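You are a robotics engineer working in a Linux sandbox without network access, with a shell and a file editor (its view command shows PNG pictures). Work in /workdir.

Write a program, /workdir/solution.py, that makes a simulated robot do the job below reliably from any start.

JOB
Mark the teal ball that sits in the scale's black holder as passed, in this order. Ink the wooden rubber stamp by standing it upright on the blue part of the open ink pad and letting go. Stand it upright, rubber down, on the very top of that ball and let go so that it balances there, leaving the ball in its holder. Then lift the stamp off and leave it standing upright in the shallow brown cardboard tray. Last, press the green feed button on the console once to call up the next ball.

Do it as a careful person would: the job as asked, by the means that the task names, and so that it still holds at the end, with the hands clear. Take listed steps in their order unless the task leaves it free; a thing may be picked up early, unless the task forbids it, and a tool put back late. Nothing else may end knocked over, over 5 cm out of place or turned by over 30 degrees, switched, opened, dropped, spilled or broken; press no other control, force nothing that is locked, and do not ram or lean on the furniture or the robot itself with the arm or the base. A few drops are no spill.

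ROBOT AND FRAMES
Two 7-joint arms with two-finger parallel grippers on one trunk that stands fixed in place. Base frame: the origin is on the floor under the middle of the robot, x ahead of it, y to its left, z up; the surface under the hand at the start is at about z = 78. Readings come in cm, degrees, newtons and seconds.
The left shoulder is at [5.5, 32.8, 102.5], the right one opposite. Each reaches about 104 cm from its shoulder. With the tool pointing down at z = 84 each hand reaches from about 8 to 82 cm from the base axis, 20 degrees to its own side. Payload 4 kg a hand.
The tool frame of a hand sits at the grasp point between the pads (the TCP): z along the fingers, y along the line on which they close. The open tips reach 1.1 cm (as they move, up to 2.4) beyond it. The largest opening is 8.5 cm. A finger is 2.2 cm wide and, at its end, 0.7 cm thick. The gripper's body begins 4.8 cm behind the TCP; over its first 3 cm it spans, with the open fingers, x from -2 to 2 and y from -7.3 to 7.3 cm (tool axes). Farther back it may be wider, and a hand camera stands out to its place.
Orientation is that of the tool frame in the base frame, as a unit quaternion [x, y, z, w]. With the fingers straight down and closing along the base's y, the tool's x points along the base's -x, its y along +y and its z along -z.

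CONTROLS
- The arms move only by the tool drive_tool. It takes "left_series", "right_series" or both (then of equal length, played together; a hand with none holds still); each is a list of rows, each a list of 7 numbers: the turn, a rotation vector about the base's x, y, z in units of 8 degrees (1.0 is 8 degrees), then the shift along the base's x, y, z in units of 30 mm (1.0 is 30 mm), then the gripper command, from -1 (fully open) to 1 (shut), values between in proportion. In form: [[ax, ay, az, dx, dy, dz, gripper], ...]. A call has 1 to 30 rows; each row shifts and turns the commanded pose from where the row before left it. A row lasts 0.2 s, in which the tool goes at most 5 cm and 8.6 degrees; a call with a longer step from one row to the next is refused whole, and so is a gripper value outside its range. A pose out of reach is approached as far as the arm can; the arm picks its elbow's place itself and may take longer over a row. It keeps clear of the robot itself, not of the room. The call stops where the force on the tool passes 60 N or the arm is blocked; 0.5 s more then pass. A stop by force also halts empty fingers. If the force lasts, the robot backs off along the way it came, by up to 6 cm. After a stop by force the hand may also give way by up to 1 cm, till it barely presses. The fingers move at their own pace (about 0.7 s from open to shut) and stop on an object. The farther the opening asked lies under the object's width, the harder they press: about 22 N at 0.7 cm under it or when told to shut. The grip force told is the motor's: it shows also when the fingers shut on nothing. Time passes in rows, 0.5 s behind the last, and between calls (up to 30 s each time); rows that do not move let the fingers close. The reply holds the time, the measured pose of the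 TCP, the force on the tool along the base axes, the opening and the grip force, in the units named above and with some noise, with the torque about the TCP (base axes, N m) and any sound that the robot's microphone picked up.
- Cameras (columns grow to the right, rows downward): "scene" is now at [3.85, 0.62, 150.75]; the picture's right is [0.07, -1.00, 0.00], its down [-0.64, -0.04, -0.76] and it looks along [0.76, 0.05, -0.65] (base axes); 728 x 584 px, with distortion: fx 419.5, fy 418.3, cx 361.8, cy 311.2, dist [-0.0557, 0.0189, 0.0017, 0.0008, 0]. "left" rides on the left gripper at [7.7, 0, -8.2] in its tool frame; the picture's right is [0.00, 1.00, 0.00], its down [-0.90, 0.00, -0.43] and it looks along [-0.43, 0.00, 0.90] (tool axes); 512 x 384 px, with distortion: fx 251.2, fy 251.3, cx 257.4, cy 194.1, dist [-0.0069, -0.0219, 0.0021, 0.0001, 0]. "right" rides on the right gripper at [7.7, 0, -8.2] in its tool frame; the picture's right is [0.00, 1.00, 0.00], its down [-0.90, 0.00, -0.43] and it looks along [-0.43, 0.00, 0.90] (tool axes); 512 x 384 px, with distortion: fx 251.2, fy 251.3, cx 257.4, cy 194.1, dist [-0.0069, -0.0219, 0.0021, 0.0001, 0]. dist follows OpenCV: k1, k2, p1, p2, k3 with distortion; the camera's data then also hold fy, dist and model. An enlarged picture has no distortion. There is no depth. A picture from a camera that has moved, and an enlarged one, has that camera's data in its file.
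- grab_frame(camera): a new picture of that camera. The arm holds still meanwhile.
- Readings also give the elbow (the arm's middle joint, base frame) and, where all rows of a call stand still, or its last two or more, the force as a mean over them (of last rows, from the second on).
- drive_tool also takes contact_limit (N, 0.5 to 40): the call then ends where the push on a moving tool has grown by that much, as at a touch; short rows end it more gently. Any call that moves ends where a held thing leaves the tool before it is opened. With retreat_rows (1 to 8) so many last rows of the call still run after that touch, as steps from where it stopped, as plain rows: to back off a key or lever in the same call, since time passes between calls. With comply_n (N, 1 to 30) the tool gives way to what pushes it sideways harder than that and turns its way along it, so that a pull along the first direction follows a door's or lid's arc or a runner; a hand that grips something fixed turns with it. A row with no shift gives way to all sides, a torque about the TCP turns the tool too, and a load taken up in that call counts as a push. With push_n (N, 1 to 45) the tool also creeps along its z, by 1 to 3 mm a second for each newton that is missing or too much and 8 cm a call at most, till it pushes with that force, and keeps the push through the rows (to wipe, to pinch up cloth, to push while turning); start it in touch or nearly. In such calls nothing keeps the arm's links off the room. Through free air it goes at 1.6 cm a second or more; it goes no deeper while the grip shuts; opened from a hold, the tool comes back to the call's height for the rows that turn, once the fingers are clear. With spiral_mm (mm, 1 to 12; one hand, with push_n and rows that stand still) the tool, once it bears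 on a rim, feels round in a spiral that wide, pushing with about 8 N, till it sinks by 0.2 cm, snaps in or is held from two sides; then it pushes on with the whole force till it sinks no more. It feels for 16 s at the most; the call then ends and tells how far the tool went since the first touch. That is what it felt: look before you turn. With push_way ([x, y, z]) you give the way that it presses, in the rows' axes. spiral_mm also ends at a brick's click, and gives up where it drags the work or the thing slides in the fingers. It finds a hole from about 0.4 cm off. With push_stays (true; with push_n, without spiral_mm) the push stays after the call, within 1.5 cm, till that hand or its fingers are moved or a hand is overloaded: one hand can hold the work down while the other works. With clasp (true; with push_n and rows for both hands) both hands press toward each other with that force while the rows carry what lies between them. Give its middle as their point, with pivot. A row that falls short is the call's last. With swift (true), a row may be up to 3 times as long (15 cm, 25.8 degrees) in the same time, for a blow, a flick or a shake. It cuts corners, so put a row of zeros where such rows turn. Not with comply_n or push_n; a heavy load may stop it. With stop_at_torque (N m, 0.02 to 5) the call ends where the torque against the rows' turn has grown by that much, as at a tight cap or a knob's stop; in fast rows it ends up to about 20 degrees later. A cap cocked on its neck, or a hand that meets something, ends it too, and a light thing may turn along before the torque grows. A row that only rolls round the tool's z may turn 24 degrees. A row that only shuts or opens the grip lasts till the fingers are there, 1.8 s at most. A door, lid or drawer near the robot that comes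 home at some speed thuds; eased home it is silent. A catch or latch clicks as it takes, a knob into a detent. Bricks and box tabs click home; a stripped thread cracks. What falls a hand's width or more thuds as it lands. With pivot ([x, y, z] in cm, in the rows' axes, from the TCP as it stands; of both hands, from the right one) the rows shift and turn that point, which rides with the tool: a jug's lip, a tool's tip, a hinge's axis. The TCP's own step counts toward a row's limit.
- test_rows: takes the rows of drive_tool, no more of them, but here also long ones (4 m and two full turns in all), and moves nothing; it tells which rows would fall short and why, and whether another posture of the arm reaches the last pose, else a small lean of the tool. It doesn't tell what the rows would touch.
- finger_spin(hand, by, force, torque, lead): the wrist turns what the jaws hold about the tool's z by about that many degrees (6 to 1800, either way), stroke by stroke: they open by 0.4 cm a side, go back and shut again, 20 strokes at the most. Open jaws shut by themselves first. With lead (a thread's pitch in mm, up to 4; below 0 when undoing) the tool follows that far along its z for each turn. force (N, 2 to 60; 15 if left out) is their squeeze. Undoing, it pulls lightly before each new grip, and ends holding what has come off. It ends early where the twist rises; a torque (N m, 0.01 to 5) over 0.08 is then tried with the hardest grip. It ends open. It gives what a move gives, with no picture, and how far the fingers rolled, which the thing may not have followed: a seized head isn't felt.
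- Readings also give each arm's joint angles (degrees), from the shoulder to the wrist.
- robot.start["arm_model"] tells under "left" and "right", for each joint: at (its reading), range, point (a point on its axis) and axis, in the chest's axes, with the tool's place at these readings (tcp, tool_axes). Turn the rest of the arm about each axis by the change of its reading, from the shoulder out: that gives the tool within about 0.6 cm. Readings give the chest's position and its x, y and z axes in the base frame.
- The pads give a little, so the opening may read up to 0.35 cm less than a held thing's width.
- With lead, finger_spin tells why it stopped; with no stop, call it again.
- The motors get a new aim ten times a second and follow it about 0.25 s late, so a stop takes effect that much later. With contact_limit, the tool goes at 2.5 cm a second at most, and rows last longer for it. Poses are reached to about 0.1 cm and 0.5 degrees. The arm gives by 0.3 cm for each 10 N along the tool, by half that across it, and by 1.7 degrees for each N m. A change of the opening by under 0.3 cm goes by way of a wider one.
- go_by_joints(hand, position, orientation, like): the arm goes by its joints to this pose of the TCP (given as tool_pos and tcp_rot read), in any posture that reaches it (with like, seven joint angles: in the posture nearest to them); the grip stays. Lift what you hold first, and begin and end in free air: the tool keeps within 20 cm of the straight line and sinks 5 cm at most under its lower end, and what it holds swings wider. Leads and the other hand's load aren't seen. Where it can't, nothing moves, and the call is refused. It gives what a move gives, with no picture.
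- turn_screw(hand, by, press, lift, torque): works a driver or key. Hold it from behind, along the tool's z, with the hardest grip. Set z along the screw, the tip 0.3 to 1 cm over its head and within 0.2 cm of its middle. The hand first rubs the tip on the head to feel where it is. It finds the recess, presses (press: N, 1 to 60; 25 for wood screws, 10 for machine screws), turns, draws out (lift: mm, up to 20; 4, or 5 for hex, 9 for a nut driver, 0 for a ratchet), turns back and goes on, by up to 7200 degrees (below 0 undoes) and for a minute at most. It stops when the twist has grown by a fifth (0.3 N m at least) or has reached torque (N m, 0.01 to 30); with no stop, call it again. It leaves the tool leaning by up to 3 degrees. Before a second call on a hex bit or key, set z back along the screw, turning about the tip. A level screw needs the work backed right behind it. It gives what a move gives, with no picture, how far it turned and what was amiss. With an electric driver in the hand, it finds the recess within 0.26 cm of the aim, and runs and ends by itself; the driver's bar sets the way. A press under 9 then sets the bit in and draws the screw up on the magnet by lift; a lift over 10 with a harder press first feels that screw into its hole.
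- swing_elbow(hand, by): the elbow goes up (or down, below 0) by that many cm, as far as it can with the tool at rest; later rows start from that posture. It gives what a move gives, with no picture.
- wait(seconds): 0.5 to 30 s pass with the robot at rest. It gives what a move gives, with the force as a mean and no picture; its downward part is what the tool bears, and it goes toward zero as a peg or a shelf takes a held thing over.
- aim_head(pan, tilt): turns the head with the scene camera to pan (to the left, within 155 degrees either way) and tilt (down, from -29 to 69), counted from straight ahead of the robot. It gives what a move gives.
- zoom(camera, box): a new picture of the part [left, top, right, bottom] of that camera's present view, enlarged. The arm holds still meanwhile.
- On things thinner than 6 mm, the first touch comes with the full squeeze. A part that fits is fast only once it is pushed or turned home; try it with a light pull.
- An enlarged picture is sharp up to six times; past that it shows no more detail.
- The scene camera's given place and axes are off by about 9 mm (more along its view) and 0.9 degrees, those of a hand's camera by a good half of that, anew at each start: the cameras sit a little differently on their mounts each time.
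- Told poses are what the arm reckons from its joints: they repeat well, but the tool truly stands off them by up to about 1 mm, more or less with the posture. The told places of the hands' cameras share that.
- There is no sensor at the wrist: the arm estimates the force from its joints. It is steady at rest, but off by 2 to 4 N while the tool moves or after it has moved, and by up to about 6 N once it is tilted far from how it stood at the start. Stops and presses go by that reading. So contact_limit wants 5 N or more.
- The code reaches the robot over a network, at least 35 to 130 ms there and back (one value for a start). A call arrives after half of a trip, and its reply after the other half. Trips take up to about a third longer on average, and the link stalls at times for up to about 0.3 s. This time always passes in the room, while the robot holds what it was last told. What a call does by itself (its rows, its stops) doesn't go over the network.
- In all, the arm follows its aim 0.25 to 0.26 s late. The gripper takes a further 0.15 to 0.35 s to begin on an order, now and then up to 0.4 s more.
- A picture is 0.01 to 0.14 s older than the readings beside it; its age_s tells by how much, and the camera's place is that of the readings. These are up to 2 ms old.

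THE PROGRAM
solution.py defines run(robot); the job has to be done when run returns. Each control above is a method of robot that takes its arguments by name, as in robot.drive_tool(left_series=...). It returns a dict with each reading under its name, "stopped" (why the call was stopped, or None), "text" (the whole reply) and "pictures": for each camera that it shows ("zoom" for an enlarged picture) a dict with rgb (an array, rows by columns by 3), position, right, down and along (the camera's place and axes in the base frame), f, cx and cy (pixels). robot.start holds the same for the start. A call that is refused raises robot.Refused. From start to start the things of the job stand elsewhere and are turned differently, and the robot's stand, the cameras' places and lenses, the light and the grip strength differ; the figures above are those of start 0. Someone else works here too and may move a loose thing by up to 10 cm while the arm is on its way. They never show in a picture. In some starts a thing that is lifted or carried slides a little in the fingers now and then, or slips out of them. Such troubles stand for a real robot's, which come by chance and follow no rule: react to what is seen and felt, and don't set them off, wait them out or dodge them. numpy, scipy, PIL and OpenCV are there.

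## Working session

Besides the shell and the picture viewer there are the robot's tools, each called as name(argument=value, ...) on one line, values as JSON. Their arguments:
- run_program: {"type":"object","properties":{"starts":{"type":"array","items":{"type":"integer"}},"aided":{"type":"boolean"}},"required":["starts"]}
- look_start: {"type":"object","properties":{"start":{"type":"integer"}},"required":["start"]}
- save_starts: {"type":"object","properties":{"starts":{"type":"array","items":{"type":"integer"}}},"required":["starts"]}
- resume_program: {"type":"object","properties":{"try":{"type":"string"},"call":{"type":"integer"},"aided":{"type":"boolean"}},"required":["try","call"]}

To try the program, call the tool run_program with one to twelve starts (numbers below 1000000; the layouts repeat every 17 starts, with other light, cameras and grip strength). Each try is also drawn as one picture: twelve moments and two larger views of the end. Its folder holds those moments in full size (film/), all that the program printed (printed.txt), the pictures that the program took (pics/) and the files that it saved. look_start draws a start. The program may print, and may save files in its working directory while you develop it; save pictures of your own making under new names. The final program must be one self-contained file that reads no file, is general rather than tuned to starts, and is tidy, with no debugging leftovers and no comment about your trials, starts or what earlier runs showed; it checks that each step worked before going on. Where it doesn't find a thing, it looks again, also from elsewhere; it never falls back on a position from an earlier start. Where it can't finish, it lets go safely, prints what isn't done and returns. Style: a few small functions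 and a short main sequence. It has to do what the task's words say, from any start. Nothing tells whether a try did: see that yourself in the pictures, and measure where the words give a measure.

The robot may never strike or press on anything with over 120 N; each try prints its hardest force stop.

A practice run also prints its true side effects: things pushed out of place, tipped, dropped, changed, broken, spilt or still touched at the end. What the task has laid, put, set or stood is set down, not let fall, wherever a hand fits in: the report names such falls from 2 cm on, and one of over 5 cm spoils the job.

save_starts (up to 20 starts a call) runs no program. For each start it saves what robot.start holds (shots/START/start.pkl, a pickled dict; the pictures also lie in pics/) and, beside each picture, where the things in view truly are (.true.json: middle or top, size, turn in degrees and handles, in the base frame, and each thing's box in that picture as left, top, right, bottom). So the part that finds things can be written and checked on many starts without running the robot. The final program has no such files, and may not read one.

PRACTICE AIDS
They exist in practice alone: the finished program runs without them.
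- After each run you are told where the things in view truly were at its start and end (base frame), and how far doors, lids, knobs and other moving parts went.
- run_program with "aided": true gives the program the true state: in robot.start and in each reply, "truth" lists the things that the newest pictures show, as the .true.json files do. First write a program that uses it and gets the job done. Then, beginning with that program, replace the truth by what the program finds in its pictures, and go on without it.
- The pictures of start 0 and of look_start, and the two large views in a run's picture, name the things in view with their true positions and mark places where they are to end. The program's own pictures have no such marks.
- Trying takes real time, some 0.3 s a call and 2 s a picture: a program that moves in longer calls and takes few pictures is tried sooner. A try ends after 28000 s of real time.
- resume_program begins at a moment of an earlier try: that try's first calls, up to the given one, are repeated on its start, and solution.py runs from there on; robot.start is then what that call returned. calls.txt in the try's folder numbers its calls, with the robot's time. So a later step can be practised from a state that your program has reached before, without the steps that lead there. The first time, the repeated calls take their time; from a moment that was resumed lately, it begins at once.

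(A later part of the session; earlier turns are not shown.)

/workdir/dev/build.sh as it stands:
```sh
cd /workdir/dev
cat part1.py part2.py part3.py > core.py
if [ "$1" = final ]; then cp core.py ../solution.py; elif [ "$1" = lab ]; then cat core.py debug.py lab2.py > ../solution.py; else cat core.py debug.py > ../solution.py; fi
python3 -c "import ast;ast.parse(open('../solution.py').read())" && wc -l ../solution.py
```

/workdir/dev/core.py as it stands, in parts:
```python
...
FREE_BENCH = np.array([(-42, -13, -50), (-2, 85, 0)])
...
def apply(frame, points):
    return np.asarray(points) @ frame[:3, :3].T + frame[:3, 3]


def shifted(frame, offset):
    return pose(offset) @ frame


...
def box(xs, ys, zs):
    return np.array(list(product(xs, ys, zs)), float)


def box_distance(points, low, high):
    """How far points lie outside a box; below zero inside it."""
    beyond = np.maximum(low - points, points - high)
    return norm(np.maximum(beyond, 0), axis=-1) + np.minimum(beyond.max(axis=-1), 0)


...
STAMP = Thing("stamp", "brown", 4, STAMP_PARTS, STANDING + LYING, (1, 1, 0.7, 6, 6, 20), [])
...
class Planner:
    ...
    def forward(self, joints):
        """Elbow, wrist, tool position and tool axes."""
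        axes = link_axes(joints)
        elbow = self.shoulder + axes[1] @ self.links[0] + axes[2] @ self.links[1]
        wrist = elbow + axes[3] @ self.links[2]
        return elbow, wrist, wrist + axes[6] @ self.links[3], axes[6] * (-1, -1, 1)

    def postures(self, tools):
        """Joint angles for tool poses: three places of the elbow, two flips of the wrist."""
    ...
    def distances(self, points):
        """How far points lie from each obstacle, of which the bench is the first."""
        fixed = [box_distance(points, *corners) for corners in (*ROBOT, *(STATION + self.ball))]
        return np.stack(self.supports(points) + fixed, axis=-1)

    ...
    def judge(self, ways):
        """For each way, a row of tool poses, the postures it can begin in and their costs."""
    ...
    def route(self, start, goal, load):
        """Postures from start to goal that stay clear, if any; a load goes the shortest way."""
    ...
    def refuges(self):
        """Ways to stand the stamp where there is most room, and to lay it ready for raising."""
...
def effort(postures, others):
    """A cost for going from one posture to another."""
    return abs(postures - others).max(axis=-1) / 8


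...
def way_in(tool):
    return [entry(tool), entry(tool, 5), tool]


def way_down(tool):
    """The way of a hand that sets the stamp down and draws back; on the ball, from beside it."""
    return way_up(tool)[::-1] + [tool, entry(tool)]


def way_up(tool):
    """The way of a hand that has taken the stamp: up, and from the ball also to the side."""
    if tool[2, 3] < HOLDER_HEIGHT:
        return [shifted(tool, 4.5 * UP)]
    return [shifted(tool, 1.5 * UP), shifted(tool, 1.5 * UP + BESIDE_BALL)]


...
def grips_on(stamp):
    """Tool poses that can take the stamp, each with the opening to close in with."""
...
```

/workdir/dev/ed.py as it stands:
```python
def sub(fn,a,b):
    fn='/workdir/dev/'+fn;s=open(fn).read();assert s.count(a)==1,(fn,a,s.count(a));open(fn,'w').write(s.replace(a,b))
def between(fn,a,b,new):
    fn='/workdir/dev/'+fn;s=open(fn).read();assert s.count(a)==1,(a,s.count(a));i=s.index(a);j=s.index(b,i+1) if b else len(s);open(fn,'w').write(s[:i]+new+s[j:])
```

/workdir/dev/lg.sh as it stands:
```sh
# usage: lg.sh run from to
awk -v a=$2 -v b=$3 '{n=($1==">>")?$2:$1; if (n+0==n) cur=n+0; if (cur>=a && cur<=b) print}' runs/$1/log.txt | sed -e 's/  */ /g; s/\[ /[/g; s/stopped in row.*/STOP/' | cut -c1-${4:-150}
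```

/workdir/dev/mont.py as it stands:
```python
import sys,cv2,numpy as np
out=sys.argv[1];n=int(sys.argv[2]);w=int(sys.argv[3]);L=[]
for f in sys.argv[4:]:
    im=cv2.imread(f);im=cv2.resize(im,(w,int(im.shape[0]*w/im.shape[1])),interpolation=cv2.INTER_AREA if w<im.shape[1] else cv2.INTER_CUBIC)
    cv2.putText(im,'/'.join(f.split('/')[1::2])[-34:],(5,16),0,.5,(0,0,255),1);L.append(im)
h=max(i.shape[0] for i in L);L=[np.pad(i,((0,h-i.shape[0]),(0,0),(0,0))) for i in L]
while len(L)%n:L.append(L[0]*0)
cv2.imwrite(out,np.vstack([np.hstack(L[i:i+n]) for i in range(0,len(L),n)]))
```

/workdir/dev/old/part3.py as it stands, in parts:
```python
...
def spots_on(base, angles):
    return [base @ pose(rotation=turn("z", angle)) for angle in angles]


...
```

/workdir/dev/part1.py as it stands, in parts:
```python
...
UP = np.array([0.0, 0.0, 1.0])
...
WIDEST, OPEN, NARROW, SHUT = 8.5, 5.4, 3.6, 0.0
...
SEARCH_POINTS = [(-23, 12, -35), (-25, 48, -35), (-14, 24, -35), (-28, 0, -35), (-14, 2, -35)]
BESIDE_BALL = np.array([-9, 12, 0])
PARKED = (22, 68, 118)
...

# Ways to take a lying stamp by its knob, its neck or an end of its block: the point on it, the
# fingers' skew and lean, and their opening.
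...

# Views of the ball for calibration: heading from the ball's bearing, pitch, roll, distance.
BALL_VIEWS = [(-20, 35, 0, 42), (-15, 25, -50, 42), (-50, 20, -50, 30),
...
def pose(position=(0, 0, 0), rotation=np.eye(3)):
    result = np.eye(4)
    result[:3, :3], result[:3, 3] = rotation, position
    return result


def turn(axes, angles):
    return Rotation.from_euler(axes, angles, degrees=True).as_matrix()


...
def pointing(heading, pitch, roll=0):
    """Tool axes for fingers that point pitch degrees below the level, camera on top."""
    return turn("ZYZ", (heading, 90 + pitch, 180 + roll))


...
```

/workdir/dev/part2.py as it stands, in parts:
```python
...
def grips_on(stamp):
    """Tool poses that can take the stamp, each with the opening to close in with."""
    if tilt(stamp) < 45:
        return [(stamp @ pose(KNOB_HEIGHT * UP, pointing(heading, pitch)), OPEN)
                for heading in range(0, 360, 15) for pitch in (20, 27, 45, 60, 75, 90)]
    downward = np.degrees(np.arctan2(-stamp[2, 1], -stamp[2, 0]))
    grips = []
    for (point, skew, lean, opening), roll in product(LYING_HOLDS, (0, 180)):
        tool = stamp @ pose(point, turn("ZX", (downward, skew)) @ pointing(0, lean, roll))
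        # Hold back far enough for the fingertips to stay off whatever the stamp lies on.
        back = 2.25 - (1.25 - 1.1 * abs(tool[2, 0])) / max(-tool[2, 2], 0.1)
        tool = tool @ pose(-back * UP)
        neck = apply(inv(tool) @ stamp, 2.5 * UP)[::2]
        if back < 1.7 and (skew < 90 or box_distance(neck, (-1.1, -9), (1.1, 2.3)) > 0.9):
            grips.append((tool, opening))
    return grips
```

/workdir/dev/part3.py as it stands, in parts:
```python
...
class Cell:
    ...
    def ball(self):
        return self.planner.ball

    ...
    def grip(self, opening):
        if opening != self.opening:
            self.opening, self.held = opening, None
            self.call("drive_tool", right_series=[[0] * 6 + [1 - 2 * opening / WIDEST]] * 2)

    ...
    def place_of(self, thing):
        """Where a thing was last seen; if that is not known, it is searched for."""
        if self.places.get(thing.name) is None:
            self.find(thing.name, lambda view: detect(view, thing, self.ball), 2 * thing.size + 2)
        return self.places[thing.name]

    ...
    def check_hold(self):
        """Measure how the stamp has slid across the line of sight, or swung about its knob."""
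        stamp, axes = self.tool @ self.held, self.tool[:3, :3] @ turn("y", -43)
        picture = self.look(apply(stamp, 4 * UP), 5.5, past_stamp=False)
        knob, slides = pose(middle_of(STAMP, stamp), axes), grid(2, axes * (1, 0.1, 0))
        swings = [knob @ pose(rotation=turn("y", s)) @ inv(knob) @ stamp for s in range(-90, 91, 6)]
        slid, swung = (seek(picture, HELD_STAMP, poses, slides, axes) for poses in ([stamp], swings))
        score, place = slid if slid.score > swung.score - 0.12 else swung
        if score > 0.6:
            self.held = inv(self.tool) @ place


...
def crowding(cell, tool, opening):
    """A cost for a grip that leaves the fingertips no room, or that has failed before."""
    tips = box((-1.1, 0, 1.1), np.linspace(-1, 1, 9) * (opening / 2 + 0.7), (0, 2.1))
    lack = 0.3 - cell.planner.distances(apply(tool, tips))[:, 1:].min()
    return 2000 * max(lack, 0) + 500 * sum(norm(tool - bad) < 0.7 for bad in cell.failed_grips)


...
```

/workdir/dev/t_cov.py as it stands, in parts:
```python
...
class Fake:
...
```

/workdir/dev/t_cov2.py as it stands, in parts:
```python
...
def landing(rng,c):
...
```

```bash
cd /workdir; sh dev/lg.sh 016_start17 135 165 150 | grep -v -e go_by | cut -c1-150; echo; sh dev/lg.sh 016_start23 128 137 150 | grep -v swing; echo; sh dev/lg.sh 016_start32 132 162 150 | grep -v swing
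```

```text
 135 track stamp 0.86 at [58.44 -12.69 78.2 ] d [-0.14 0.09 0.12] tilt 2.6 err [-0.23 0.11 0.19] yaw 59/59.0 tilt 0 cpu 0.1
136 drive 218.6 [58.66 -12.88 83.9 ] [30 41 3 90 17 42 -70] gap 6.2@0 F [2.0, -0.4, -1.1] w 5.35 15 
137 drive 220.2 [58.67 -12.85 83.9 ] [30 41 3 90 17 42 -70] gap 6.2@0 F [0.2, -0.3, -0.9] w 2.93 
138 drive 221.1 [58.7 -12.76 88.42] [30 37 2 87 16 48 -68] gap 6.3@12 F [0.6, -0.8, -0.3] w 2.93 
 139 held stamp 0.86 at [58.24 -12.75 82.7 ] d [-0.23 -0.16 -0.02] tilt 4.1 err [-0.3 -0.01 0.19] yaw 60/59.0 tilt 1 cpu 0.1
 139 swing stamp 0.86 at [58.24 -12.75 82.7 ] d [-0.23 -0.16 -0.02] tilt 4.1 err [-0.3 -0.01 0.19] yaw 60/59.0 tilt 1 cpu 0.3
 >> 139 carry
 141 track ink pad 0.97 at [56.9 4.31 79.4 ] d [0.05 0.31 0.01] tilt 0.3 err [0. 0.21] yaw 12/12.0 cpu 0.1
 >> 141 set_down
 142 held stamp 0.88 at [56.86 4.04 83.79] d [-0.01 -0.01 -0.05] tilt 0.5 err [-0.23 0.27 -0.01] yaw 24/23.0 tilt 4 cpu 0.1
 142 swing stamp 0.88 at [56.86 4.04 83.79] d [-0.01 -0.01 -0.05] tilt 0.5 err [-0.23 0.27 -0.01] yaw 24/23.0 tilt 4 cpu 0.3
143 drive 226.9 [56.95 4.14 85.95] [56 58 29 53 -6 76 -104] gap 6.6@2 F [1.0, 0.4, 0.1] w 2.93 10 
144 drive 229.7 [56.98 4.18 85.42] [56 59 29 53 -6 75 -104] gap 6.2@2 F [1.5, -1.3, 0.4] w 2.93 5 STOP
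145 drive 231.2 [56.98 4.18 85.43] [56 59 29 53 -6 75 -104] gap 6.2@2 F [1.1, -1.2, -0.8] w 5.4 
146 drive 232.6 [56.17 5.54 95.21] [55 55 29 41 -5 90 -103] gap 15.3@12 F [0.7, -0.3, -2.2] w 5.4 
147 wait 234.6 [56.17 5.57 95.26] [55 55 29 41 -5 90 -103] gap 15.3@4 F [2.3, 0.1, -0.8] w 5.4 
 148 track stamp 0.97 at [57.22 4.16 79.4 ] d [0.35 -0.07 -0.23] tilt 0.3 err [-0.07 0.14 -0. ] yaw 27/27.0 tilt 0 cpu 0.1
 149 track ink pad 0.81 at [56.91 4.26 79.38] d [0.01 -0.05 -0.01] tilt 0.4 err [0.01 0.16] yaw 12/12.0 cpu 0.1
 >> 149 free_hand
 >> 149 mark_ball
 >> 149 pick_up
 149 grip heading -48 pitch 27 x_z 0.89 in stamp [0. -0. 5.7] 5.4 cpu 1.0
 151 track stamp 0.94 at [57.26 4.01 79.19] d [0.04 -0.15 -0.21] tilt 0.4 err [-0.05 0.03 -0.21] yaw 27/27.0 tilt 0 cpu 0.1
152 drive 241.7 [55.74 5.65 88.49] [73 71 31 50 31 84 -114] gap 8.1@4 F [3.3, -1.3, -2.3] w 5.4 15 
 153 track stamp 0.94 at [57.2 4.03 79.24] d [-0.01 -0.03 -0.14] tilt 0.2 err [-0.1 0.04 -0.16] yaw 26/27.0 tilt 0 cpu 0.1
154 drive 244.0 [57.1 4.11 85.13] [72 73 31 53 31 79 -116] gap 5.2@2 F [2.3, -0.8, -2.5] w 5.4 15 
155 drive 245.6 [57.1 4.11 85.15] [72 73 31 53 31 79 -116] gap 5.2@2 F [2.5, -0.8, -1.7] w 2.93 
156 drive 246.6 [57.13 4.12 89.57] [72 69 31 53 32 81 -113] gap 8.6@4 F [1.6, -1.3, -2.1] w 2.93 
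 157 held stamp 0.96 at [57.14 3.91 83.82] d [-0.06 -0.17 0.02] tilt 0.4 err [-0.18 0.03 -0.08] yaw 27/27.0 tilt 1 cpu 0.1
 157 swing stamp 0.96 at [57.14 3.91 83.82] d [-0.06 -0.17 0.02] tilt 0.4 err [-0.18 0.03 -0.08] yaw 27/27.0 tilt 1 cpu 0.3
 >> 157 carry
160 drive 253.0 [79.53 -16.77 131.19] [26 31 0 45 43 57 -49] gap 2.4@13 F [1.6, -0.7, -2.0] w 2.93 
 >> 160 set_down
 161 held stamp 0.83 at [79.52 -16.89 125.43] d [-0.1 0.03 -0.01] tilt 0.6 err [-0.14 -0.1 -0.07] yaw 60/60.0 tilt 1 cpu 0.1
 161 swing stamp 0.95 at [81.93 -17.49 125.61] d [2.31 -0.56 0.17] tilt 21.7 err [0.9 -0.37 -0.16] yaw 62/60.0 tilt 1 cpu 0.3
mark_ball: the stamp has swung in the fingers
 >> 161 free_hand
 >> 161 carry
162 drive 255.3 [70.62 -4.95 131.37] [44 30 3 47 51 68 -61] gap 10.3@5 F [4.5, -0.3, -1.2] w 2.93 
 >> 165 set_down

128 go_by 196.5 [43.31 28.18 95.99] [65 50 1 49 16 67 -51] gap 10.4@4 F [0.9, 0.1, -0.1] w 5.4 like 0 
129 go_by 198.7 [42.23 35.52 90.91] [73 66 28 25 -12 76 -42] gap 7.8@4 F [0.3, -0.3, -0.5] w 5.36 like 2 
 130 track stamp 0.93 at [46.78 36.21 79.54] d [0.04 -0.01 -0.37] tilt 89.5 err [-0.06 0.06 -0.33] yaw -159/-159.0 tilt 89 cpu 0.1
131 drive 201.7 [43.26 35.89 85.08] [72 69 27 28 -12 70 -42] gap 6.9@3 F [1.4, -0.1, 0.3] w 5.4 15 
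 132 track stamp 0.92 at [46.74 36.15 79.49] d [-0.04 -0.08 -0.38] tilt 88.7 err [-0.09 -0. -0.33] yaw -159/-159.0 tilt 89 cpu 0.1
133 drive 203.9 [43.99 36.11 81.46] [72 72 26 30 -12 66 -42] gap 3.3@3 F [1.7, -2.1, 1.4] w 3.56 15 
134 drive 205.5 [43.99 36.11 81.48] [72 72 26 30 -12 66 -42] gap 3.2@3 F [1.2, -1.5, 1.6] w 1.92 
135 drive 206.4 [43.96 36.06 85.93] [71 70 26 25 -12 72 -42] gap 7.7@3 F [1.5, -1.1, -0.7] w 1.92 
 136 held stamp 0.88 at [46.8 36.16 84.2 ] d [0.07 0.02 -0.24] tilt 89.9 err [-0.06 -0. 0.01] yaw -158/-159.0 tilt 89 cpu 0.1
 >> 136 carry
stow_stamp: the arm cannot get there
 >> 136 free_hand
 >> 136 carry
137 go_by 210.5 [47.94 20.59 89.75] [64 49 14 62 2 56 -50] gap 8.0@3 F [2.5, -2.5, -0.2] w 0.0 like 2 stopped (right hand): the held thing left the to
stow_stamp: the stamp slipped out of the fingers
 >> 137 free_hand

 132 detect stamp 0.74 at [64.44 -9.8 79.44] d tilt 95.9 err [0.74 1.13 -0.65] yaw 170/170.0 tilt 95 cpu 3.3
 132 detect stamp 0.73 at [65.03 -9.61 78.62] d tilt 89.0 err [1.11 1.37 -1.02] yaw 174/170.0 tilt 95 cpu 0.9
133 go_by 206.5 [46.52 -3. 103.03] [41 26 -30 98 -118 -74 64] gap 10.7@5 F [0.0, 2.5, 2.4] w 5.42 like 0 
 134 detect stamp 0.93 at [63.93 -10.89 79.65] d tilt 95.8 err [0.4 0.01 -0.43] yaw -176/170.0 tilt 95 cpu 0.7
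 134 grip heading -17 pitch 40 x_z 0.76 in stamp [-2.87 1.5 1. ] 3.6 cpu 5.4
135 go_by 209.7 [58.76 -7.87 93.48] [46 34 -1 106 -102 -45 62] gap 9.9@12 F [-0.4, 1.7, 3.3] w 5.42 like 0 
 136 track stamp 0.84 at [63.88 -10.72 79.92] d [0.83 -0.23 -1.45] tilt 96.1 err [0.25 0.2 -0.18] yaw 176/170.0 tilt 95 cpu 0.1
137 drive 213.2 [63.04 -8.88 87.86] [43 42 2 103 -94 -40 55] gap 5.1@14 F [-1.1, 1.5, 3.1] w 5.42 15 
 138 track stamp 0.87 at [63.83 -10.66 80.05] d [0.29 -0.17 -1.2 ] tilt 96.6 err [0.19 0.25 -0.07] yaw 176/170.0 tilt 95 cpu 0.1
139 drive 215.9 [64.66 -8.8 85.16] [43 46 4 102 -88 -38 49] gap 2.2@14 F [-2.4, 1.0, 3.4] w 3.67 15 STOP
stow_stamp: the hand was stopped on its way
 >> 139 free_hand
140 drive 217.3 [64.62 -8.69 85.23] [43 46 4 102 -88 -38 49] gap 2.3@14 F [-0.9, 0.6, 4.8] w 5.38 
141 drive 218.7 [61.05 -8.16 93.05] [44 36 0 103 -102 -44 64] gap 7.7@12 F [-0.1, 1.2, 2.8] w 5.34 
 >> 141 stow_stamp
 >> 141 pick_up
 141 grip heading -16 pitch 40 x_z 0.76 in stamp [-2.07 1.59 1. ] 3.6 cpu 0.3
142 go_by 219.9 [60.34 -8.12 92.67] [45 36 0 105 -100 -43 63] gap 8.2@12 F [-0.4, 1.5, 2.6] w 5.34 like 0 
 143 track stamp 0.92 at [63.86 -10.74 79.87] d [0.14 -0.26 -1.3 ] tilt 95.5 err [0.21 0.19 -0.19] yaw 175/170.0 tilt 95 cpu 0.1
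144 drive 223.0 [62.69 -9. 87.15] [44 43 2 105 -90 -39 53] gap 4.9@14 F [-0.6, 1.2, 2.8] w 5.34 15 
 145 track stamp 0.85 at [63.84 -10.69 79.92] d [0.22 -0.17 -1.2 ] tilt 96.6 err [0.2 0.22 -0.2 ] yaw 175/170.0 tilt 95 cpu 0.1
146 drive 225.7 [64.16 -8.68 84.47] [43 47 4 103 -86 -38 48] gap 2.4@14 F [-2.3, 1.5, 2.8] w 3.63 15 STOP
stow_stamp: the hand was stopped on its way
 >> 146 free_hand
147 drive 227.1 [64.27 -8.61 84.56] [43 47 3 103 -86 -38 48] gap 2.4@14 F [-1.8, 0.8, 4.0] w 5.5 
148 drive 228.4 [60.33 -8.19 92.57] [45 35 0 105 -99 -42 63] gap 8.2@12 F [0.2, 1.6, 1.9] w 5.42 
 >> 148 stow_stamp
 >> 148 pick_up
 148 grip heading -16 pitch 40 x_z -0.76 in stamp [-2.01 1.58 1. ] 3.6 cpu 0.3
149 go_by 231.2 [61.32 -9.31 94.15] [45 34 1 105 -98 -43 32] gap 7.5@12 F [-0.9, 2.1, 3.5] w 5.42 like 0 
150 go_by 233.5 [62.35 -10.53 95.76] [46 34 4 104 -99 -43 2] gap 5.9@12 F [-0.3, 1.9, 3.2] w 5.42 like 1 
151 go_by 235.8 [62.34 -10.46 95.74] [46 34 4 104 -99 -43 -28] gap 4.8@12 F [-0.6, 0.4, 2.4] w 5.42 like 0 
152 go_by 238.1 [62.37 -10.48 95.76] [45 34 3 104 -99 -44 -58] gap 4.4@12 F [-1.1, 1.4, 2.8] w 5.42 like 0 
153 go_by 240.3 [61.33 -9.27 94.02] [46 35 2 105 -99 -43 -88] gap 6.2@12 F [-0.1, 2.0, 3.1] w 5.42 like 0 
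154 go_by 242.6 [60.34 -8.16 92.57] [45 36 0 105 -100 -43 -117] gap 8.3@12 F [0.7, 1.5, 3.1] w 5.42 like 0 
 155 track stamp 0.82 at [63.79 -10.83 80.22] d [0.1 -0.35 -0.91] tilt 96.9 err [0.24 0.07 0.07] yaw 174/170.0 tilt 95 cpu 0.1
156 drive 245.5 [61.53 -8.77 87.35] [45 42 3 106 -91 -40 -128] gap 5.8@2 F [-0.7, 2.0, 3.0] w 5.42 15 
 157 track stamp 0.67 at [63.23 -10.83 80.47] d [0.85 -0.45 -0.89] tilt 97.4 err [-0.17 0.02 0.29] yaw 172/170.0 tilt 95 cpu 0.1
158 drive 247.8 [62.2 -9.14 83.63] [45 47 4 106 -85 -39 -136] gap 2.1@2 F [0.4, 0.4, 4.4] w 3.63 15 
159 drive 249.3 [62.21 -9.13 83.65] [45 47 4 106 -85 -39 -135] gap 2.2@2 F [0.6, 0.8, 3.4] w 1.6 
160 drive 250.3 [62.2 -9.09 88.17] [44 41 3 106 -92 -39 -126] gap 6.0@14 F [0.1, 1.5, 1.2] w 1.6 
 161 held stamp 0.28 at [61.44 -10.54 85.19] d [-0.09 -0.28 -0.64] tilt 93.9 err [-2. 0.22 0.63] yaw 170/170.0 tilt 93 cpu 0.1
 >> 161 carry
stow_stamp: the arm cannot get there
 >> 161 free_hand
 >> 161 carry
162 go_by 253.7 [61.56 -5.79 87.37] [36 36 3 110 -73 -16 -126] gap 6.3@14 F [0.1, 2.5, -0.1] w 0.0 like 8 stopped (right hand): the held thing left th
stow_stamp: the stamp slipped out of the fingers
 >> 162 free_hand
```

```bash
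cd /workdir; sh dev/lg.sh 016_start23 124 127 150 | grep grip; sh dev/lg.sh 016_start23 137 160 150 | grep -e grip -e held; cd dev; python3 mont.py a.png 3 512 ../runs/016_start17/dbg_161.jpg ../runs/016_start23/dbg_132.jpg ../runs/016_start23/dbg_136.jpg ../runs/016_start32/dbg_134.jpg ../runs/016_start32/dbg_157.jpg ../runs/016_start32/dbg_161.jpg
```

```text
 127 grip heading 22 pitch 70 x_z 0.34 in stamp [2.71 1.25 1. ] 3.6 cpu 5.7
137 go_by 210.5 [47.94 20.59 89.75] [64 49 14 62 2 56 -50] gap 8.0@3 F [2.5, -2.5, -0.2] w 0.0 like 2 stopped (right hand): the held thing left the to
 142 grip heading 94 pitch 77 x_z 0.23 in stamp [-0.05 1.2 2.95] 3.6 cpu 5.4
 151 held stamp 0.95 at [47.6 27.78 84.19] d [0.24 -0.05 -0.19] tilt 86.5 err [0.13 -0.04 -0.09] yaw -176/-176.0 tilt 87 cpu 0.1
 155 held stamp 0.95 at [52. -20.8 83.89] d [0.03 -0.02 -0.24] tilt 82.3 err [0.12 -0.15 -0.22] yaw 166/166.0 tilt 80 cpu 0.1
 160 grip heading -105 pitch 66 x_z -0.41 in stamp [-0. 1.24 6.88] 4.8 cpu 0.5
```

View /workdir/dev/a.png

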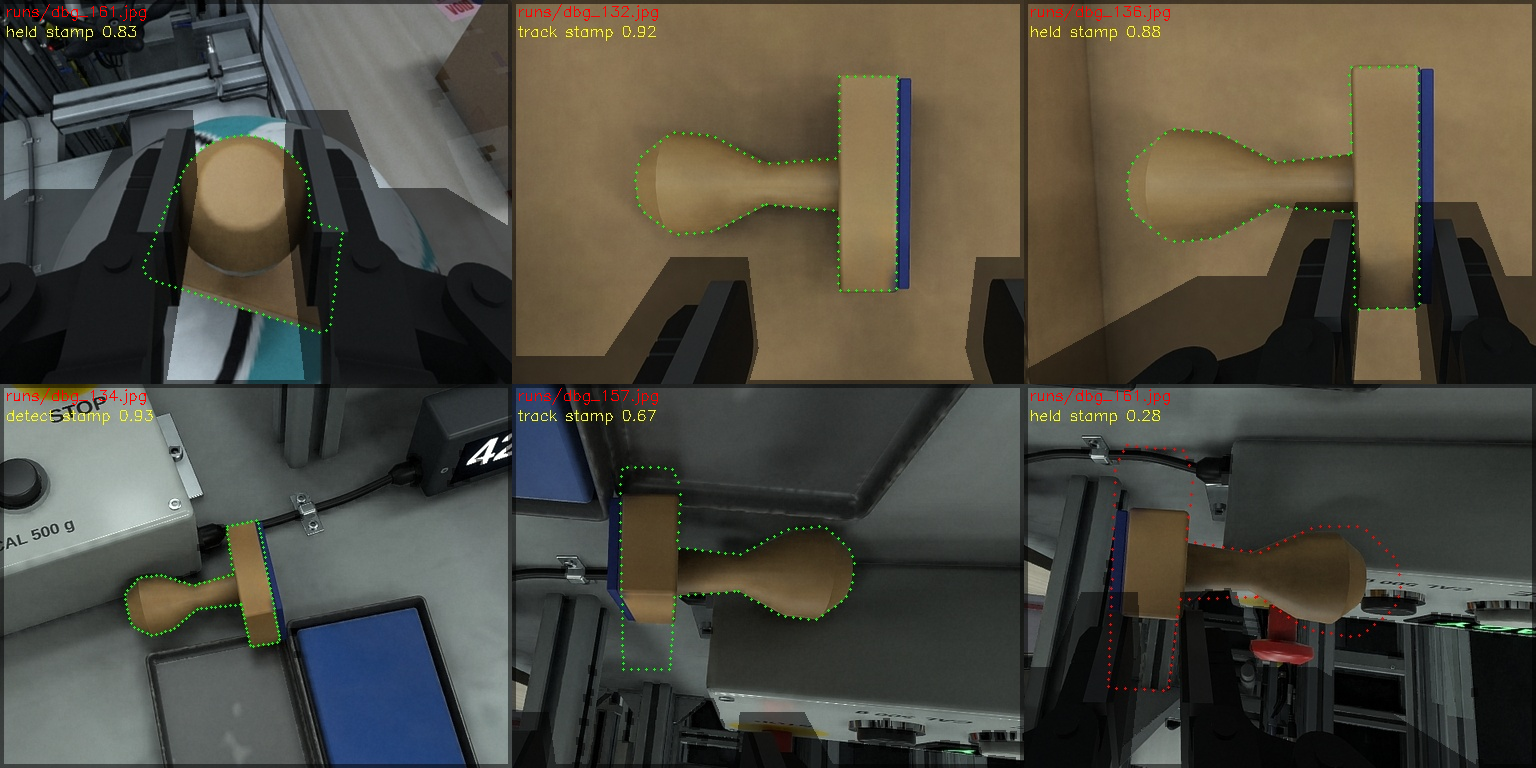

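```bash
cd /workdir/dev; mkdir -p old/c6; cp part*.py debug.py old/c6/; cat t_cov2.py | head -40; python3 - <<'E'
from ed import *
sub('part1.py','BESIDE_BALL = np.array([-9, 12, 0])','BESIDE_BALL = np.array([-14, 10, 0])')
between('part1.py','# Ways to take a lying stamp','# Views of the ball','''# Ways to take a lying stamp by its knob or its neck: how far up it, the fingers' skew and lean,
# and their opening.
LYING_HOLDS = [*product([6.3], (0, -30, 30), (-55, -45, -30, -15, 0, 18, 25, 35, 45, 55), [4.8]),
               *product([3.2], [0], (-12, 0, 12), [NARROW])]

''')
between('part2.py','    for (point, skew, lean, opening), roll in product(LYING_HOLDS',None,'''    for (height, skew, lean, opening), roll in product(LYING_HOLDS, (0, 180)):
        tool = stamp @ pose(height * UP, turn("ZX", (downward, skew)) @ pointing(0, lean, roll))
        # Hold back far enough for the fingertips to stay off whatever the stamp lies on.
        back = 2.25 - (1.25 - 1.1 * abs(tool[2, 0])) / max(-tool[2, 2], 0.1)
        if back < 1.7:
            grips.append((tool @ pose(-back * UP), opening))
    return grips
''')
sub('part3.py','slid if slid.score > swung.score - 0.12 else swung','slid if slid.score > min(swung.score - 0.12, 0.75) else swung')
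E
sh build.sh; python3 t_chain.py 100 1
```

```text
from t_cov import *
import core
def gen(stamp,holds):
    downward = np.degrees(np.arctan2(-stamp[2, 1], -stamp[2, 0]))
    grips=[]
    for (site,skew,pitch,opening),roll in product(holds,(0,180)):
        tool = stamp @ pose(site, turn("ZX",(downward,skew))@pointing(0, pitch, roll))
        back = 2.25 - (1.25 - 1.1 * abs(tool[2, 0])) / max(-tool[2, 2], 0.1)
        if back < 1.7 and tool[2,2]<-0.35: grips.append((tool @ pose(-back * UP), opening))
    return grips
K=(0,0,6.3);Nk=(0,0,3.2)
sets={}
sets['base']=[(K,0,p,OPEN) for p in (-45,-30,-15,0,18,25,35,45,60)]+[(Nk,0,p,NARROW) for p in (-12,0,12)]
sets['pitch']=[(K,0,p,4.4) for p in (-60,-52,-45,-30,-15,0,18,25,35,45,52,60)]+[(Nk,0,p,NARROW) for p in (-20,-10,0,10,20)]
sets['skew30']=[(K,s,p,4.4) for p in (-60,-52,-45,-30,-15,0,18,25,35,45,52,60) for s in (0,-30,30)]+[(Nk,0,p,NARROW) for p in (-20,-10,0,10,20)]
sets['skew45']=[(K,s,p,4.4) for p in (-60,-52,-45,-30,-15,0,18,25,35,45,52,60) for s in (0,-22,22,-45,45)]+[(Nk,0,p,NARROW) for p in (-20,-10,0,10,20)]
sets['wing']=sets['skew30']+[((w,0,0.95),90,p,NARROW) for w in(-2.3,2.3) for p in (-52,-40,-20,0,20,40,52)]
sets['wing+len']=sets['wing']+[((0,0,0.95),0,p,7.4) for p in (-52,-40,-20,0,20)]
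def drag(c,f):
    top=apply(f,(0,0,1.0))*(1,1,0)+apply(f,STAMP.parts[-1])[:,2].max()*UP
    tools=[pose(top,pointing(c.planner.bearing(top)+h,p))@pose((1.1,0,-2.4)) for h in range(-90,91,15) for p in (15,25,35,50,65)]
    return c.planner.judge([way_in(t) for t in tools])[1].min()<np.inf
def landing(rng,c):
    pad=c.places['ink pad'][:2,3]-c.ball[:2];tray=c.places['tray'][:2,3]-c.ball[:2];b=np.array([-9,12.])
    while 1:
        u=rng.random();k=rng.random()
        if k<0.33:m=pad+(b-pad)*u;s=5+10*u
        elif k<0.55:m=b*(1+u);s=15
        else:m=tray+(b-tray)*u;s=5+10*u
        p=m+rng.normal(size=2)*s
        if p[0]<-37 or p[1]<-11 or p[0]>5:continue
        p[0]=min(p[0],-9)
        return lying(rng,c,(max(p[0]-3,-37),p[0]+2),(p[1]-3,p[1]+3))
if __name__=='__main__':
  rng=np.random.default_rng(1);N=int(sys.argv[1]);res={k:[] for k in [*sets,'drag']}
  ims={k:np.full((400,900,3),255,np.uint8) for k in res}
  for k in range(N):
    if k%10==0:c=Fake(k//10%17)
    f=c.places['stamp']=landing(rng,c);kind=3
    for name in res:
1178 ../solution.py
6 X [-13.   3. -32.] []
7 X [-11.  -2. -32.] []
11 X [-10.   5. -33.] []
13 k1k0 [-39.  29. -31.] [[29.0, 27.0, -38.0, 8.0, 93.0], [23.0, 23.0, -27.0, 7.0, 41.0]]
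19 s2k0 [-22.  47. -31.] [[52.0, 46.0, -27.0, 11.0, 101.0], [51.0, 17.0, -33.0, 13.0, 144.0]]
20 X [-25.  34. -32.] []
22 X [-12.  25. -32.] []
23 X [-10.  28. -32.] []Traceback (most recent call last):
  File "/workdir/dev/t_chain.py", line 17, in <module>
    R=c.planner.route(q0,P[b],apply(held,UP));Q=np.vstack([np.linspace(a,b_,10) for a,b_ in zip([q0,*R],R)]);_,_,p,A=c.planner.forward(Q);L=p+A@apply(held,UP)-(*c.ball[:2],78)
                                                ~~~~~~~~~^^^^^^^^^^^^^^^^^^^^^^^^^^^^^^^^^^^^^^^^^^^^^^^^^^^
    return _nx.concatenate(arrs, 0, dtype=dtype, casting=casting)
           ~~~~~~~~~~~~~~~^^^^^^^^^^^^^^^^^^^^^^^^^^^^^^^^^^^^^^^
ValueError: need at least one array to concatenate
```

```bash
cd /workdir/dev; python3 - <<'E'
from ed import *
between('part3.py','def crowding(cell','def close_in','''def grip_costs(cell, stamp):
    """The grips on a stamp, the postures that each can begin in, and what these would cost."""
    grips, planner = grips_on(stamp), cell.planner
    starts, costs = planner.judge([way_in(tool) + way_up(tool) for tool, _ in grips])
    for cost, (tool, opening) in zip(costs, grips):
        tips = box((-1.1, 0, 1.1), np.linspace(-1, 1, 9) * (opening / 2 + 0.7), (0, 2.1))
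        cost += 2000 * max(0.3 - planner.distances(apply(tool, tips))[:, 1:].min(), 0)
        cost += 500 * sum(norm(tool - failed) < 0.7 for failed in cell.failed_grips)
        cost += 300 * abs(tool[:3, 1] @ stamp[:3, 2])
    return grips, starts, np.where(costs < 1500, costs, np.inf)


def ways_down(spots, held):
    return [way_down(spot @ inv(held)) for spot in spots]


def choose_grip(cell, spots):
    """A grip on the stamp with its posture, if possible one that can stand it on a spot."""
    stamp, planner = cell.place_of(STAMP), cell.planner
    grips, starts, costs = grip_costs(cell, stamp)
    costs += effort(starts, cell.joints) / 3
    aims = [spots, *planner.refuges()]
    for i in np.flatnonzero(costs.min(axis=1) < np.inf):
        for regrips, targets in enumerate(aims):
            ends, setting = planner.judge(ways_down(targets, inv(grips[i][0]) @ stamp))
            if setting.min() < np.inf:
                break
        costs[i] += (setting + effort(starts[i, :, None, None], ends)).min(axis=(1, 2))
        costs[i] += 400 * regrips
    best = np.unravel_index(costs.argmin(), costs.shape)
    return (*grips[best[0]], starts[best]) if costs[best] < np.inf else None


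def choose_drag(cell):
    """A clear shift over the bench to where the stamp is easier to grip."""
    stamp, planner = cell.place_of(STAMP), cell.planner
    body = apply(stamp, np.vstack(STAMP.parts)[::3])

    def cost(shift):
        room = planner.distances(body + np.linspace(0, shift, 9)[:, None])[..., 1:].min(axis=(1, 2))
        inside = -box_distance(body + shift - cell.ball, *FREE_BENCH).max()
        if room.min() < min(room[0], 0) - 0.6 or inside < 7:
            return np.inf
        gripping = grip_costs(cell, shifted(stamp, shift))[2].min()
        return min(gripping, 2000) + 30 * norm(shift) + 1000 * max(-room.min(), 0)

    shifts = [turn("z", angle)[:, 0] * far for angle in range(0, 360, 15) for far in (3, 6, 10)]
    return min(shifts, key=cost)


''')
E
sh build.sh
cat > t_chain.py <<'E'
from t_cov2 import *
from collections import Counter
rng=np.random.default_rng(int(sys.argv[2]));N=int(sys.argv[1]);cnt=Counter();t0=time.time()
for k in range(N):
    if k%5==0:c=Fake(k//5%17)
    f0=c.places['stamp']=landing(rng,c);spots=spots_on(c.places['ink pad'],(0,12,-12,180,192,168)) if k%2 else spots_on(c.places['tray']);ch='';lens=[]
    for it in range(5):
        g=choose_grip(c,spots)
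        if g is None:
            t1=time.time();s=choose_drag(c);ch+='D';lens.append((*s[:2],time.time()-t1,0,0));c.places['stamp']=shifted(c.places['stamp'],s);continue
        tool,o,q=g
        held=inv(tool)@c.places['stamp'];ch+='s' if abs(held[1,2])>.2 else 'n' if o==NARROW else 'k'
        for r,t in enumerate([spots,*c.planner.refuges()]):
            P,K=c.planner.judge(ways_down(t,held))
            if K.min()<np.inf:break
        b=np.unravel_index((K+effort(P,q)).argmin(),K.shape);ch+=str(r)
        q0=c.planner.postures(way_up(tool)[-1]);q0=q0[effort(q0,q).argmin()]
        R=c.planner.route(q0,P[b],apply(held,UP))
        if len(R):
            Q=np.vstack([np.linspace(a,b_,10) for a,b_ in zip([q0,*R],R)]);_,_,p,A=c.planner.forward(Q);L=p+A@apply(held,UP)-(*c.ball[:2],78)
            lens.append((norm(np.diff(L,axis=0),axis=1).sum(),norm(L[-1]-L[0]),L[:,0].min(),L[:,2].max(),abs(P[b]-q0).max()))
        else:ch+='!'
        c.places['stamp']=t[b[0]]
        if r==0:break
    cnt[ch]+=1
    if '!' in ch or 'D' in ch or len(ch)>6:print(k,ch,(f0[:3,3]-c.ball).round(),np.array(lens).round().astype(int).tolist())
print(cnt,time.time()-t0)
E
(python3 t_chain.py 85 1 > /tmp/c1.txt & python3 t_chain.py 85 2 > /tmp/c2.txt; wait); cat /tmp/c1.txt /tmp/c2.txt
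```

```text
1196 ../solution.py
6 Ds2k0 [-13.   3. -32.] [[-3, 1, 1, 0, 0], [23, 3, -17, 9, 140], [42, 40, -22, 10, 125]]
7 Dn2k0 [-11.  -2. -32.] [[-2, 2, 1, 0, 0], [28, 4, -16, 9, 148], [22, 22, -26, 8, 161]]
11 Dk0 [-10.   5. -33.] [[-3, 0, 2, 0, 0], [37, 25, -27, 9, 166]]
20 Dn2k0 [-25.  34. -32.] [[0, -3, 3, 0, 0], [30, 29, -28, 8, 56], [50, 48, -30, 10, 92]]
22 Ds0 [-12.  25. -32.] [[-3, 0, 2, 0, 0], [33, 30, -29, 10, 123]]
23 Dn2n0 [-10.  28. -32.] [[-3, -1, 1, 0, 0], [30, 29, -28, 9, 65], [26, 22, -28, 9, 163]]
35 n2k0! [-14.   6. -32.] [[30, 2, -16, 10, 143]]
40 Dk0 [-30.  26. -33.] [[3, 0, 2, 0, 0], [21, 12, -28, 8, 103]]
41 Dn2s0 [-13.  17. -33.] [[-3, -2, 1, 0, 0], [7, 7, -16, 6, 48], [18, 12, -26, 11, 104]]
42 Dn2s0 [-23.  27. -31.] [[-1, 3, 3, 0, 0], [12, 11, -24, 10, 80], [26, 17, -23, 13, 103]]
45 k2k0! [-19.  36. -33.] [[20, 15, -22, 12, 66]]
55 Ds0 [-11.  11. -33.] [[-3, 0, 2, 0, 0], [22, 11, -24, 7, 130]]
57 DDn2k0 [-13.   7. -33.] [[-3, 0, 1, 0, 0], [-3, 0, 2, 0, 0], [20, 19, -18, 7, 67], [21, 17, -24, 8, 91]]
68 Dk2k0 [-12.  22. -32.] [[-3, 1, 1, 0, 0], [23, 23, -23, 8, 44], [55, 54, -26, 9, 134]]
70 Ds2k0 [ -8.  13. -32.] [[-3, 0, 1, 0, 0], [19, 17, -25, 8, 69], [49, 47, -28, 9, 120]]
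71 Dk0 [-11.  56. -33.] [[-10, -3, 1, 0, 0], [35, 33, -22, 10, 49]]
73 DDn2k0 [-12.  35. -33.] [[-3, -5, 1, 0, 0], [-3, -1, 2, 0, 0], [29, 28, -26, 7, 77], [45, 17, -28, 13, 127]]
76 Ds2k0 [ -9.  48. -32.] [[-3, -5, 2, 0, 0], [21, 19, -27, 10, 59], [27, 21, -31, 11, 117]]
77 Dn2k0 [-12.  36. -32.] [[-5, -9, 1, 0, 0], [10, 10, -26, 8, 36], [30, 19, -27, 9, 152]]
79 Dn2k0 [-10.  28. -32.] [[-6, -2, 1, 0, 0], [11, 10, -26, 8, 33], [35, 19, -30, 8, 152]]
82 Dk0 [-10.  47. -32.] [[-5, -3, 1, 0, 0], [20, 14, -23, 10, 137]]
84 DDk2k0 [-10.  26. -32.] [[-2, -3, 1, 0, 0], [-3, -5, 1, 0, 0], [18, 17, -25, 8, 82], [60, 51, -26, 14, 140]]
Counter({'k0': 29, 's0': 9, 'n2k0': 8, 's2k0': 6, 'Dn2k0': 4, 'n1k0': 4, 'Dk0': 4, 'Ds2k0': 3, 'k1k0': 2, 'k2k0': 2, 'Ds0': 2, 'Dn2s0': 2, 'DDn2k0': 2, 's2s0': 1, 'Dn2n0': 1, 'n2k0!': 1, 'k2k0!': 1, 'n2s0': 1, 'Dk2k0': 1, 'n0': 1, 'DDk2k0': 1}) 207.01332259178162
3 Dk2k0 [-13.  28. -32.] [[-3, -2, 1, 0, 0], [26, 26, -21, 8, 67], [26, 19, -25, 8, 152]]
4 Dk2k0 [ -9.  23. -32.] [[-6, 2, 1, 0, 0], [24, 24, -21, 8, 51], [51, 49, -27, 10, 130]]
6 Ds2k0 [-11.  33. -33.] [[-3, 0, 1, 0, 0], [35, 32, -17, 12, 50], [42, 40, -22, 9, 125]]
20 Dk2k0 [-11.  36. -32.] [[-2, -6, 1, 0, 0], [32, 32, -26, 8, 71], [53, 49, -30, 9, 113]]
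21 Ds0 [-13.  -6. -32.] [[-5, 3, 1, 0, 0], [28, 23, -21, 8, 143]]
29 Dn1k0 [-12.  55. -32.] [[-10, 0, 1, 0, 0], [57, 51, -27, 10, 160], [23, 23, -27, 7, 59]]
34 Dk2k0 [-29.  46. -31.] [[-1, 3, 2, 0, 0], [56, 48, -29, 9, 117], [60, 57, -25, 10, 129]]
35 Dk2s0 [ -9.  13. -32.] [[-3, 1, 2, 0, 0], [16, 12, -17, 8, 145], [36, 18, -25, 11, 148]]
36 DDDDD [-13.  61. -33.] [[-4, -4, 1, 0, 0], [-5, -3, 2, 0, 0], [-3, -2, 2, 0, 0], [0, -3, 2, 0, 0], [-2, -3, 2, 0, 0]]
37 Dk2s0 [-14.  15. -32.] [[-3, 0, 2, 0, 0], [28, 12, -19, 8, 120], [28, 18, -25, 9, 148]]
45 Ds0 [-16.  32. -32.] [[0, -3, 4, 0, 0], [25, 25, -17, 8, 140]]
49 k0! [-13.   2. -32.] []
50 Ds2k0 [-10.  19. -32.] [[-2, 6, 1, 0, 0], [29, 28, -27, 8, 56], [51, 50, -27, 10, 120]]
54 Ds0 [-11.  19. -32.] [[-3, 1, 3, 0, 0], [37, 34, -25, 10, 108]]
55 DDs2k0 [-13.  33. -33.] [[-4, -4, 1, 0, 0], [0, -3, 2, 0, 0], [4, 4, -17, 6, 55], [16, 15, -24, 8, 117]]
56 DDs2k0 [-29.  49. -31.] [[-3, -2, 2, 0, 0], [0, -3, 1, 0, 0], [28, 28, -32, 9, 92], [37, 27, -28, 12, 85]]
58 DDDDD [-20.  43. -31.] [[-3, 0, 2, 0, 0], [-3, 1, 2, 0, 0], [-2, -3, 2, 0, 0], [2, 3, 2, 0, 0], [-2, -3, 2, 0, 0]]
60 Dk0 [-19.  48. -33.] [[-3, -1, 3, 0, 0], [11, 7, -29, 8, 121]]
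63 Dn2k0 [-10.  48. -32.] [[-10, 0, 2, 0, 0], [44, 43, -26, 9, 124], [40, 24, -29, 9, 123]]
77 Dn2n0 [-10.  12. -32.] [[-10, 3, 0, 0, 0], [18, 18, -28, 8, 58], [28, 23, -28, 8, 137]]
83 Ds2s0 [-35.  47. -31.] [[3, -1, 1, 0, 0], [47, 45, -32, 9, 84], [25, 22, -27, 9, 125]]
84 Dk0 [-13.  -8. -33.] [[-9, 5, 0, 0, 0], [58, 57, -23, 10, 69]]
Counter({'k0': 28, 's0': 8, 'n2k0': 6, 'n0': 6, 'Dk2k0': 4, 'n1k0': 4, 's1k0': 3, 's2k0': 3, 'Ds0': 3, 'k2k0': 3, 'Ds2k0': 2, 'Dk2s0': 2, 'DDDDD': 2, 'DDs2k0': 2, 'Dk0': 2, 'Dn1k0': 1, 'n2s0': 1, 'k0!': 1, 's2s0': 1, 'Dn2k0': 1, 'Dn2n0': 1, 'Ds2s0': 1}) 215.68370270729065
```

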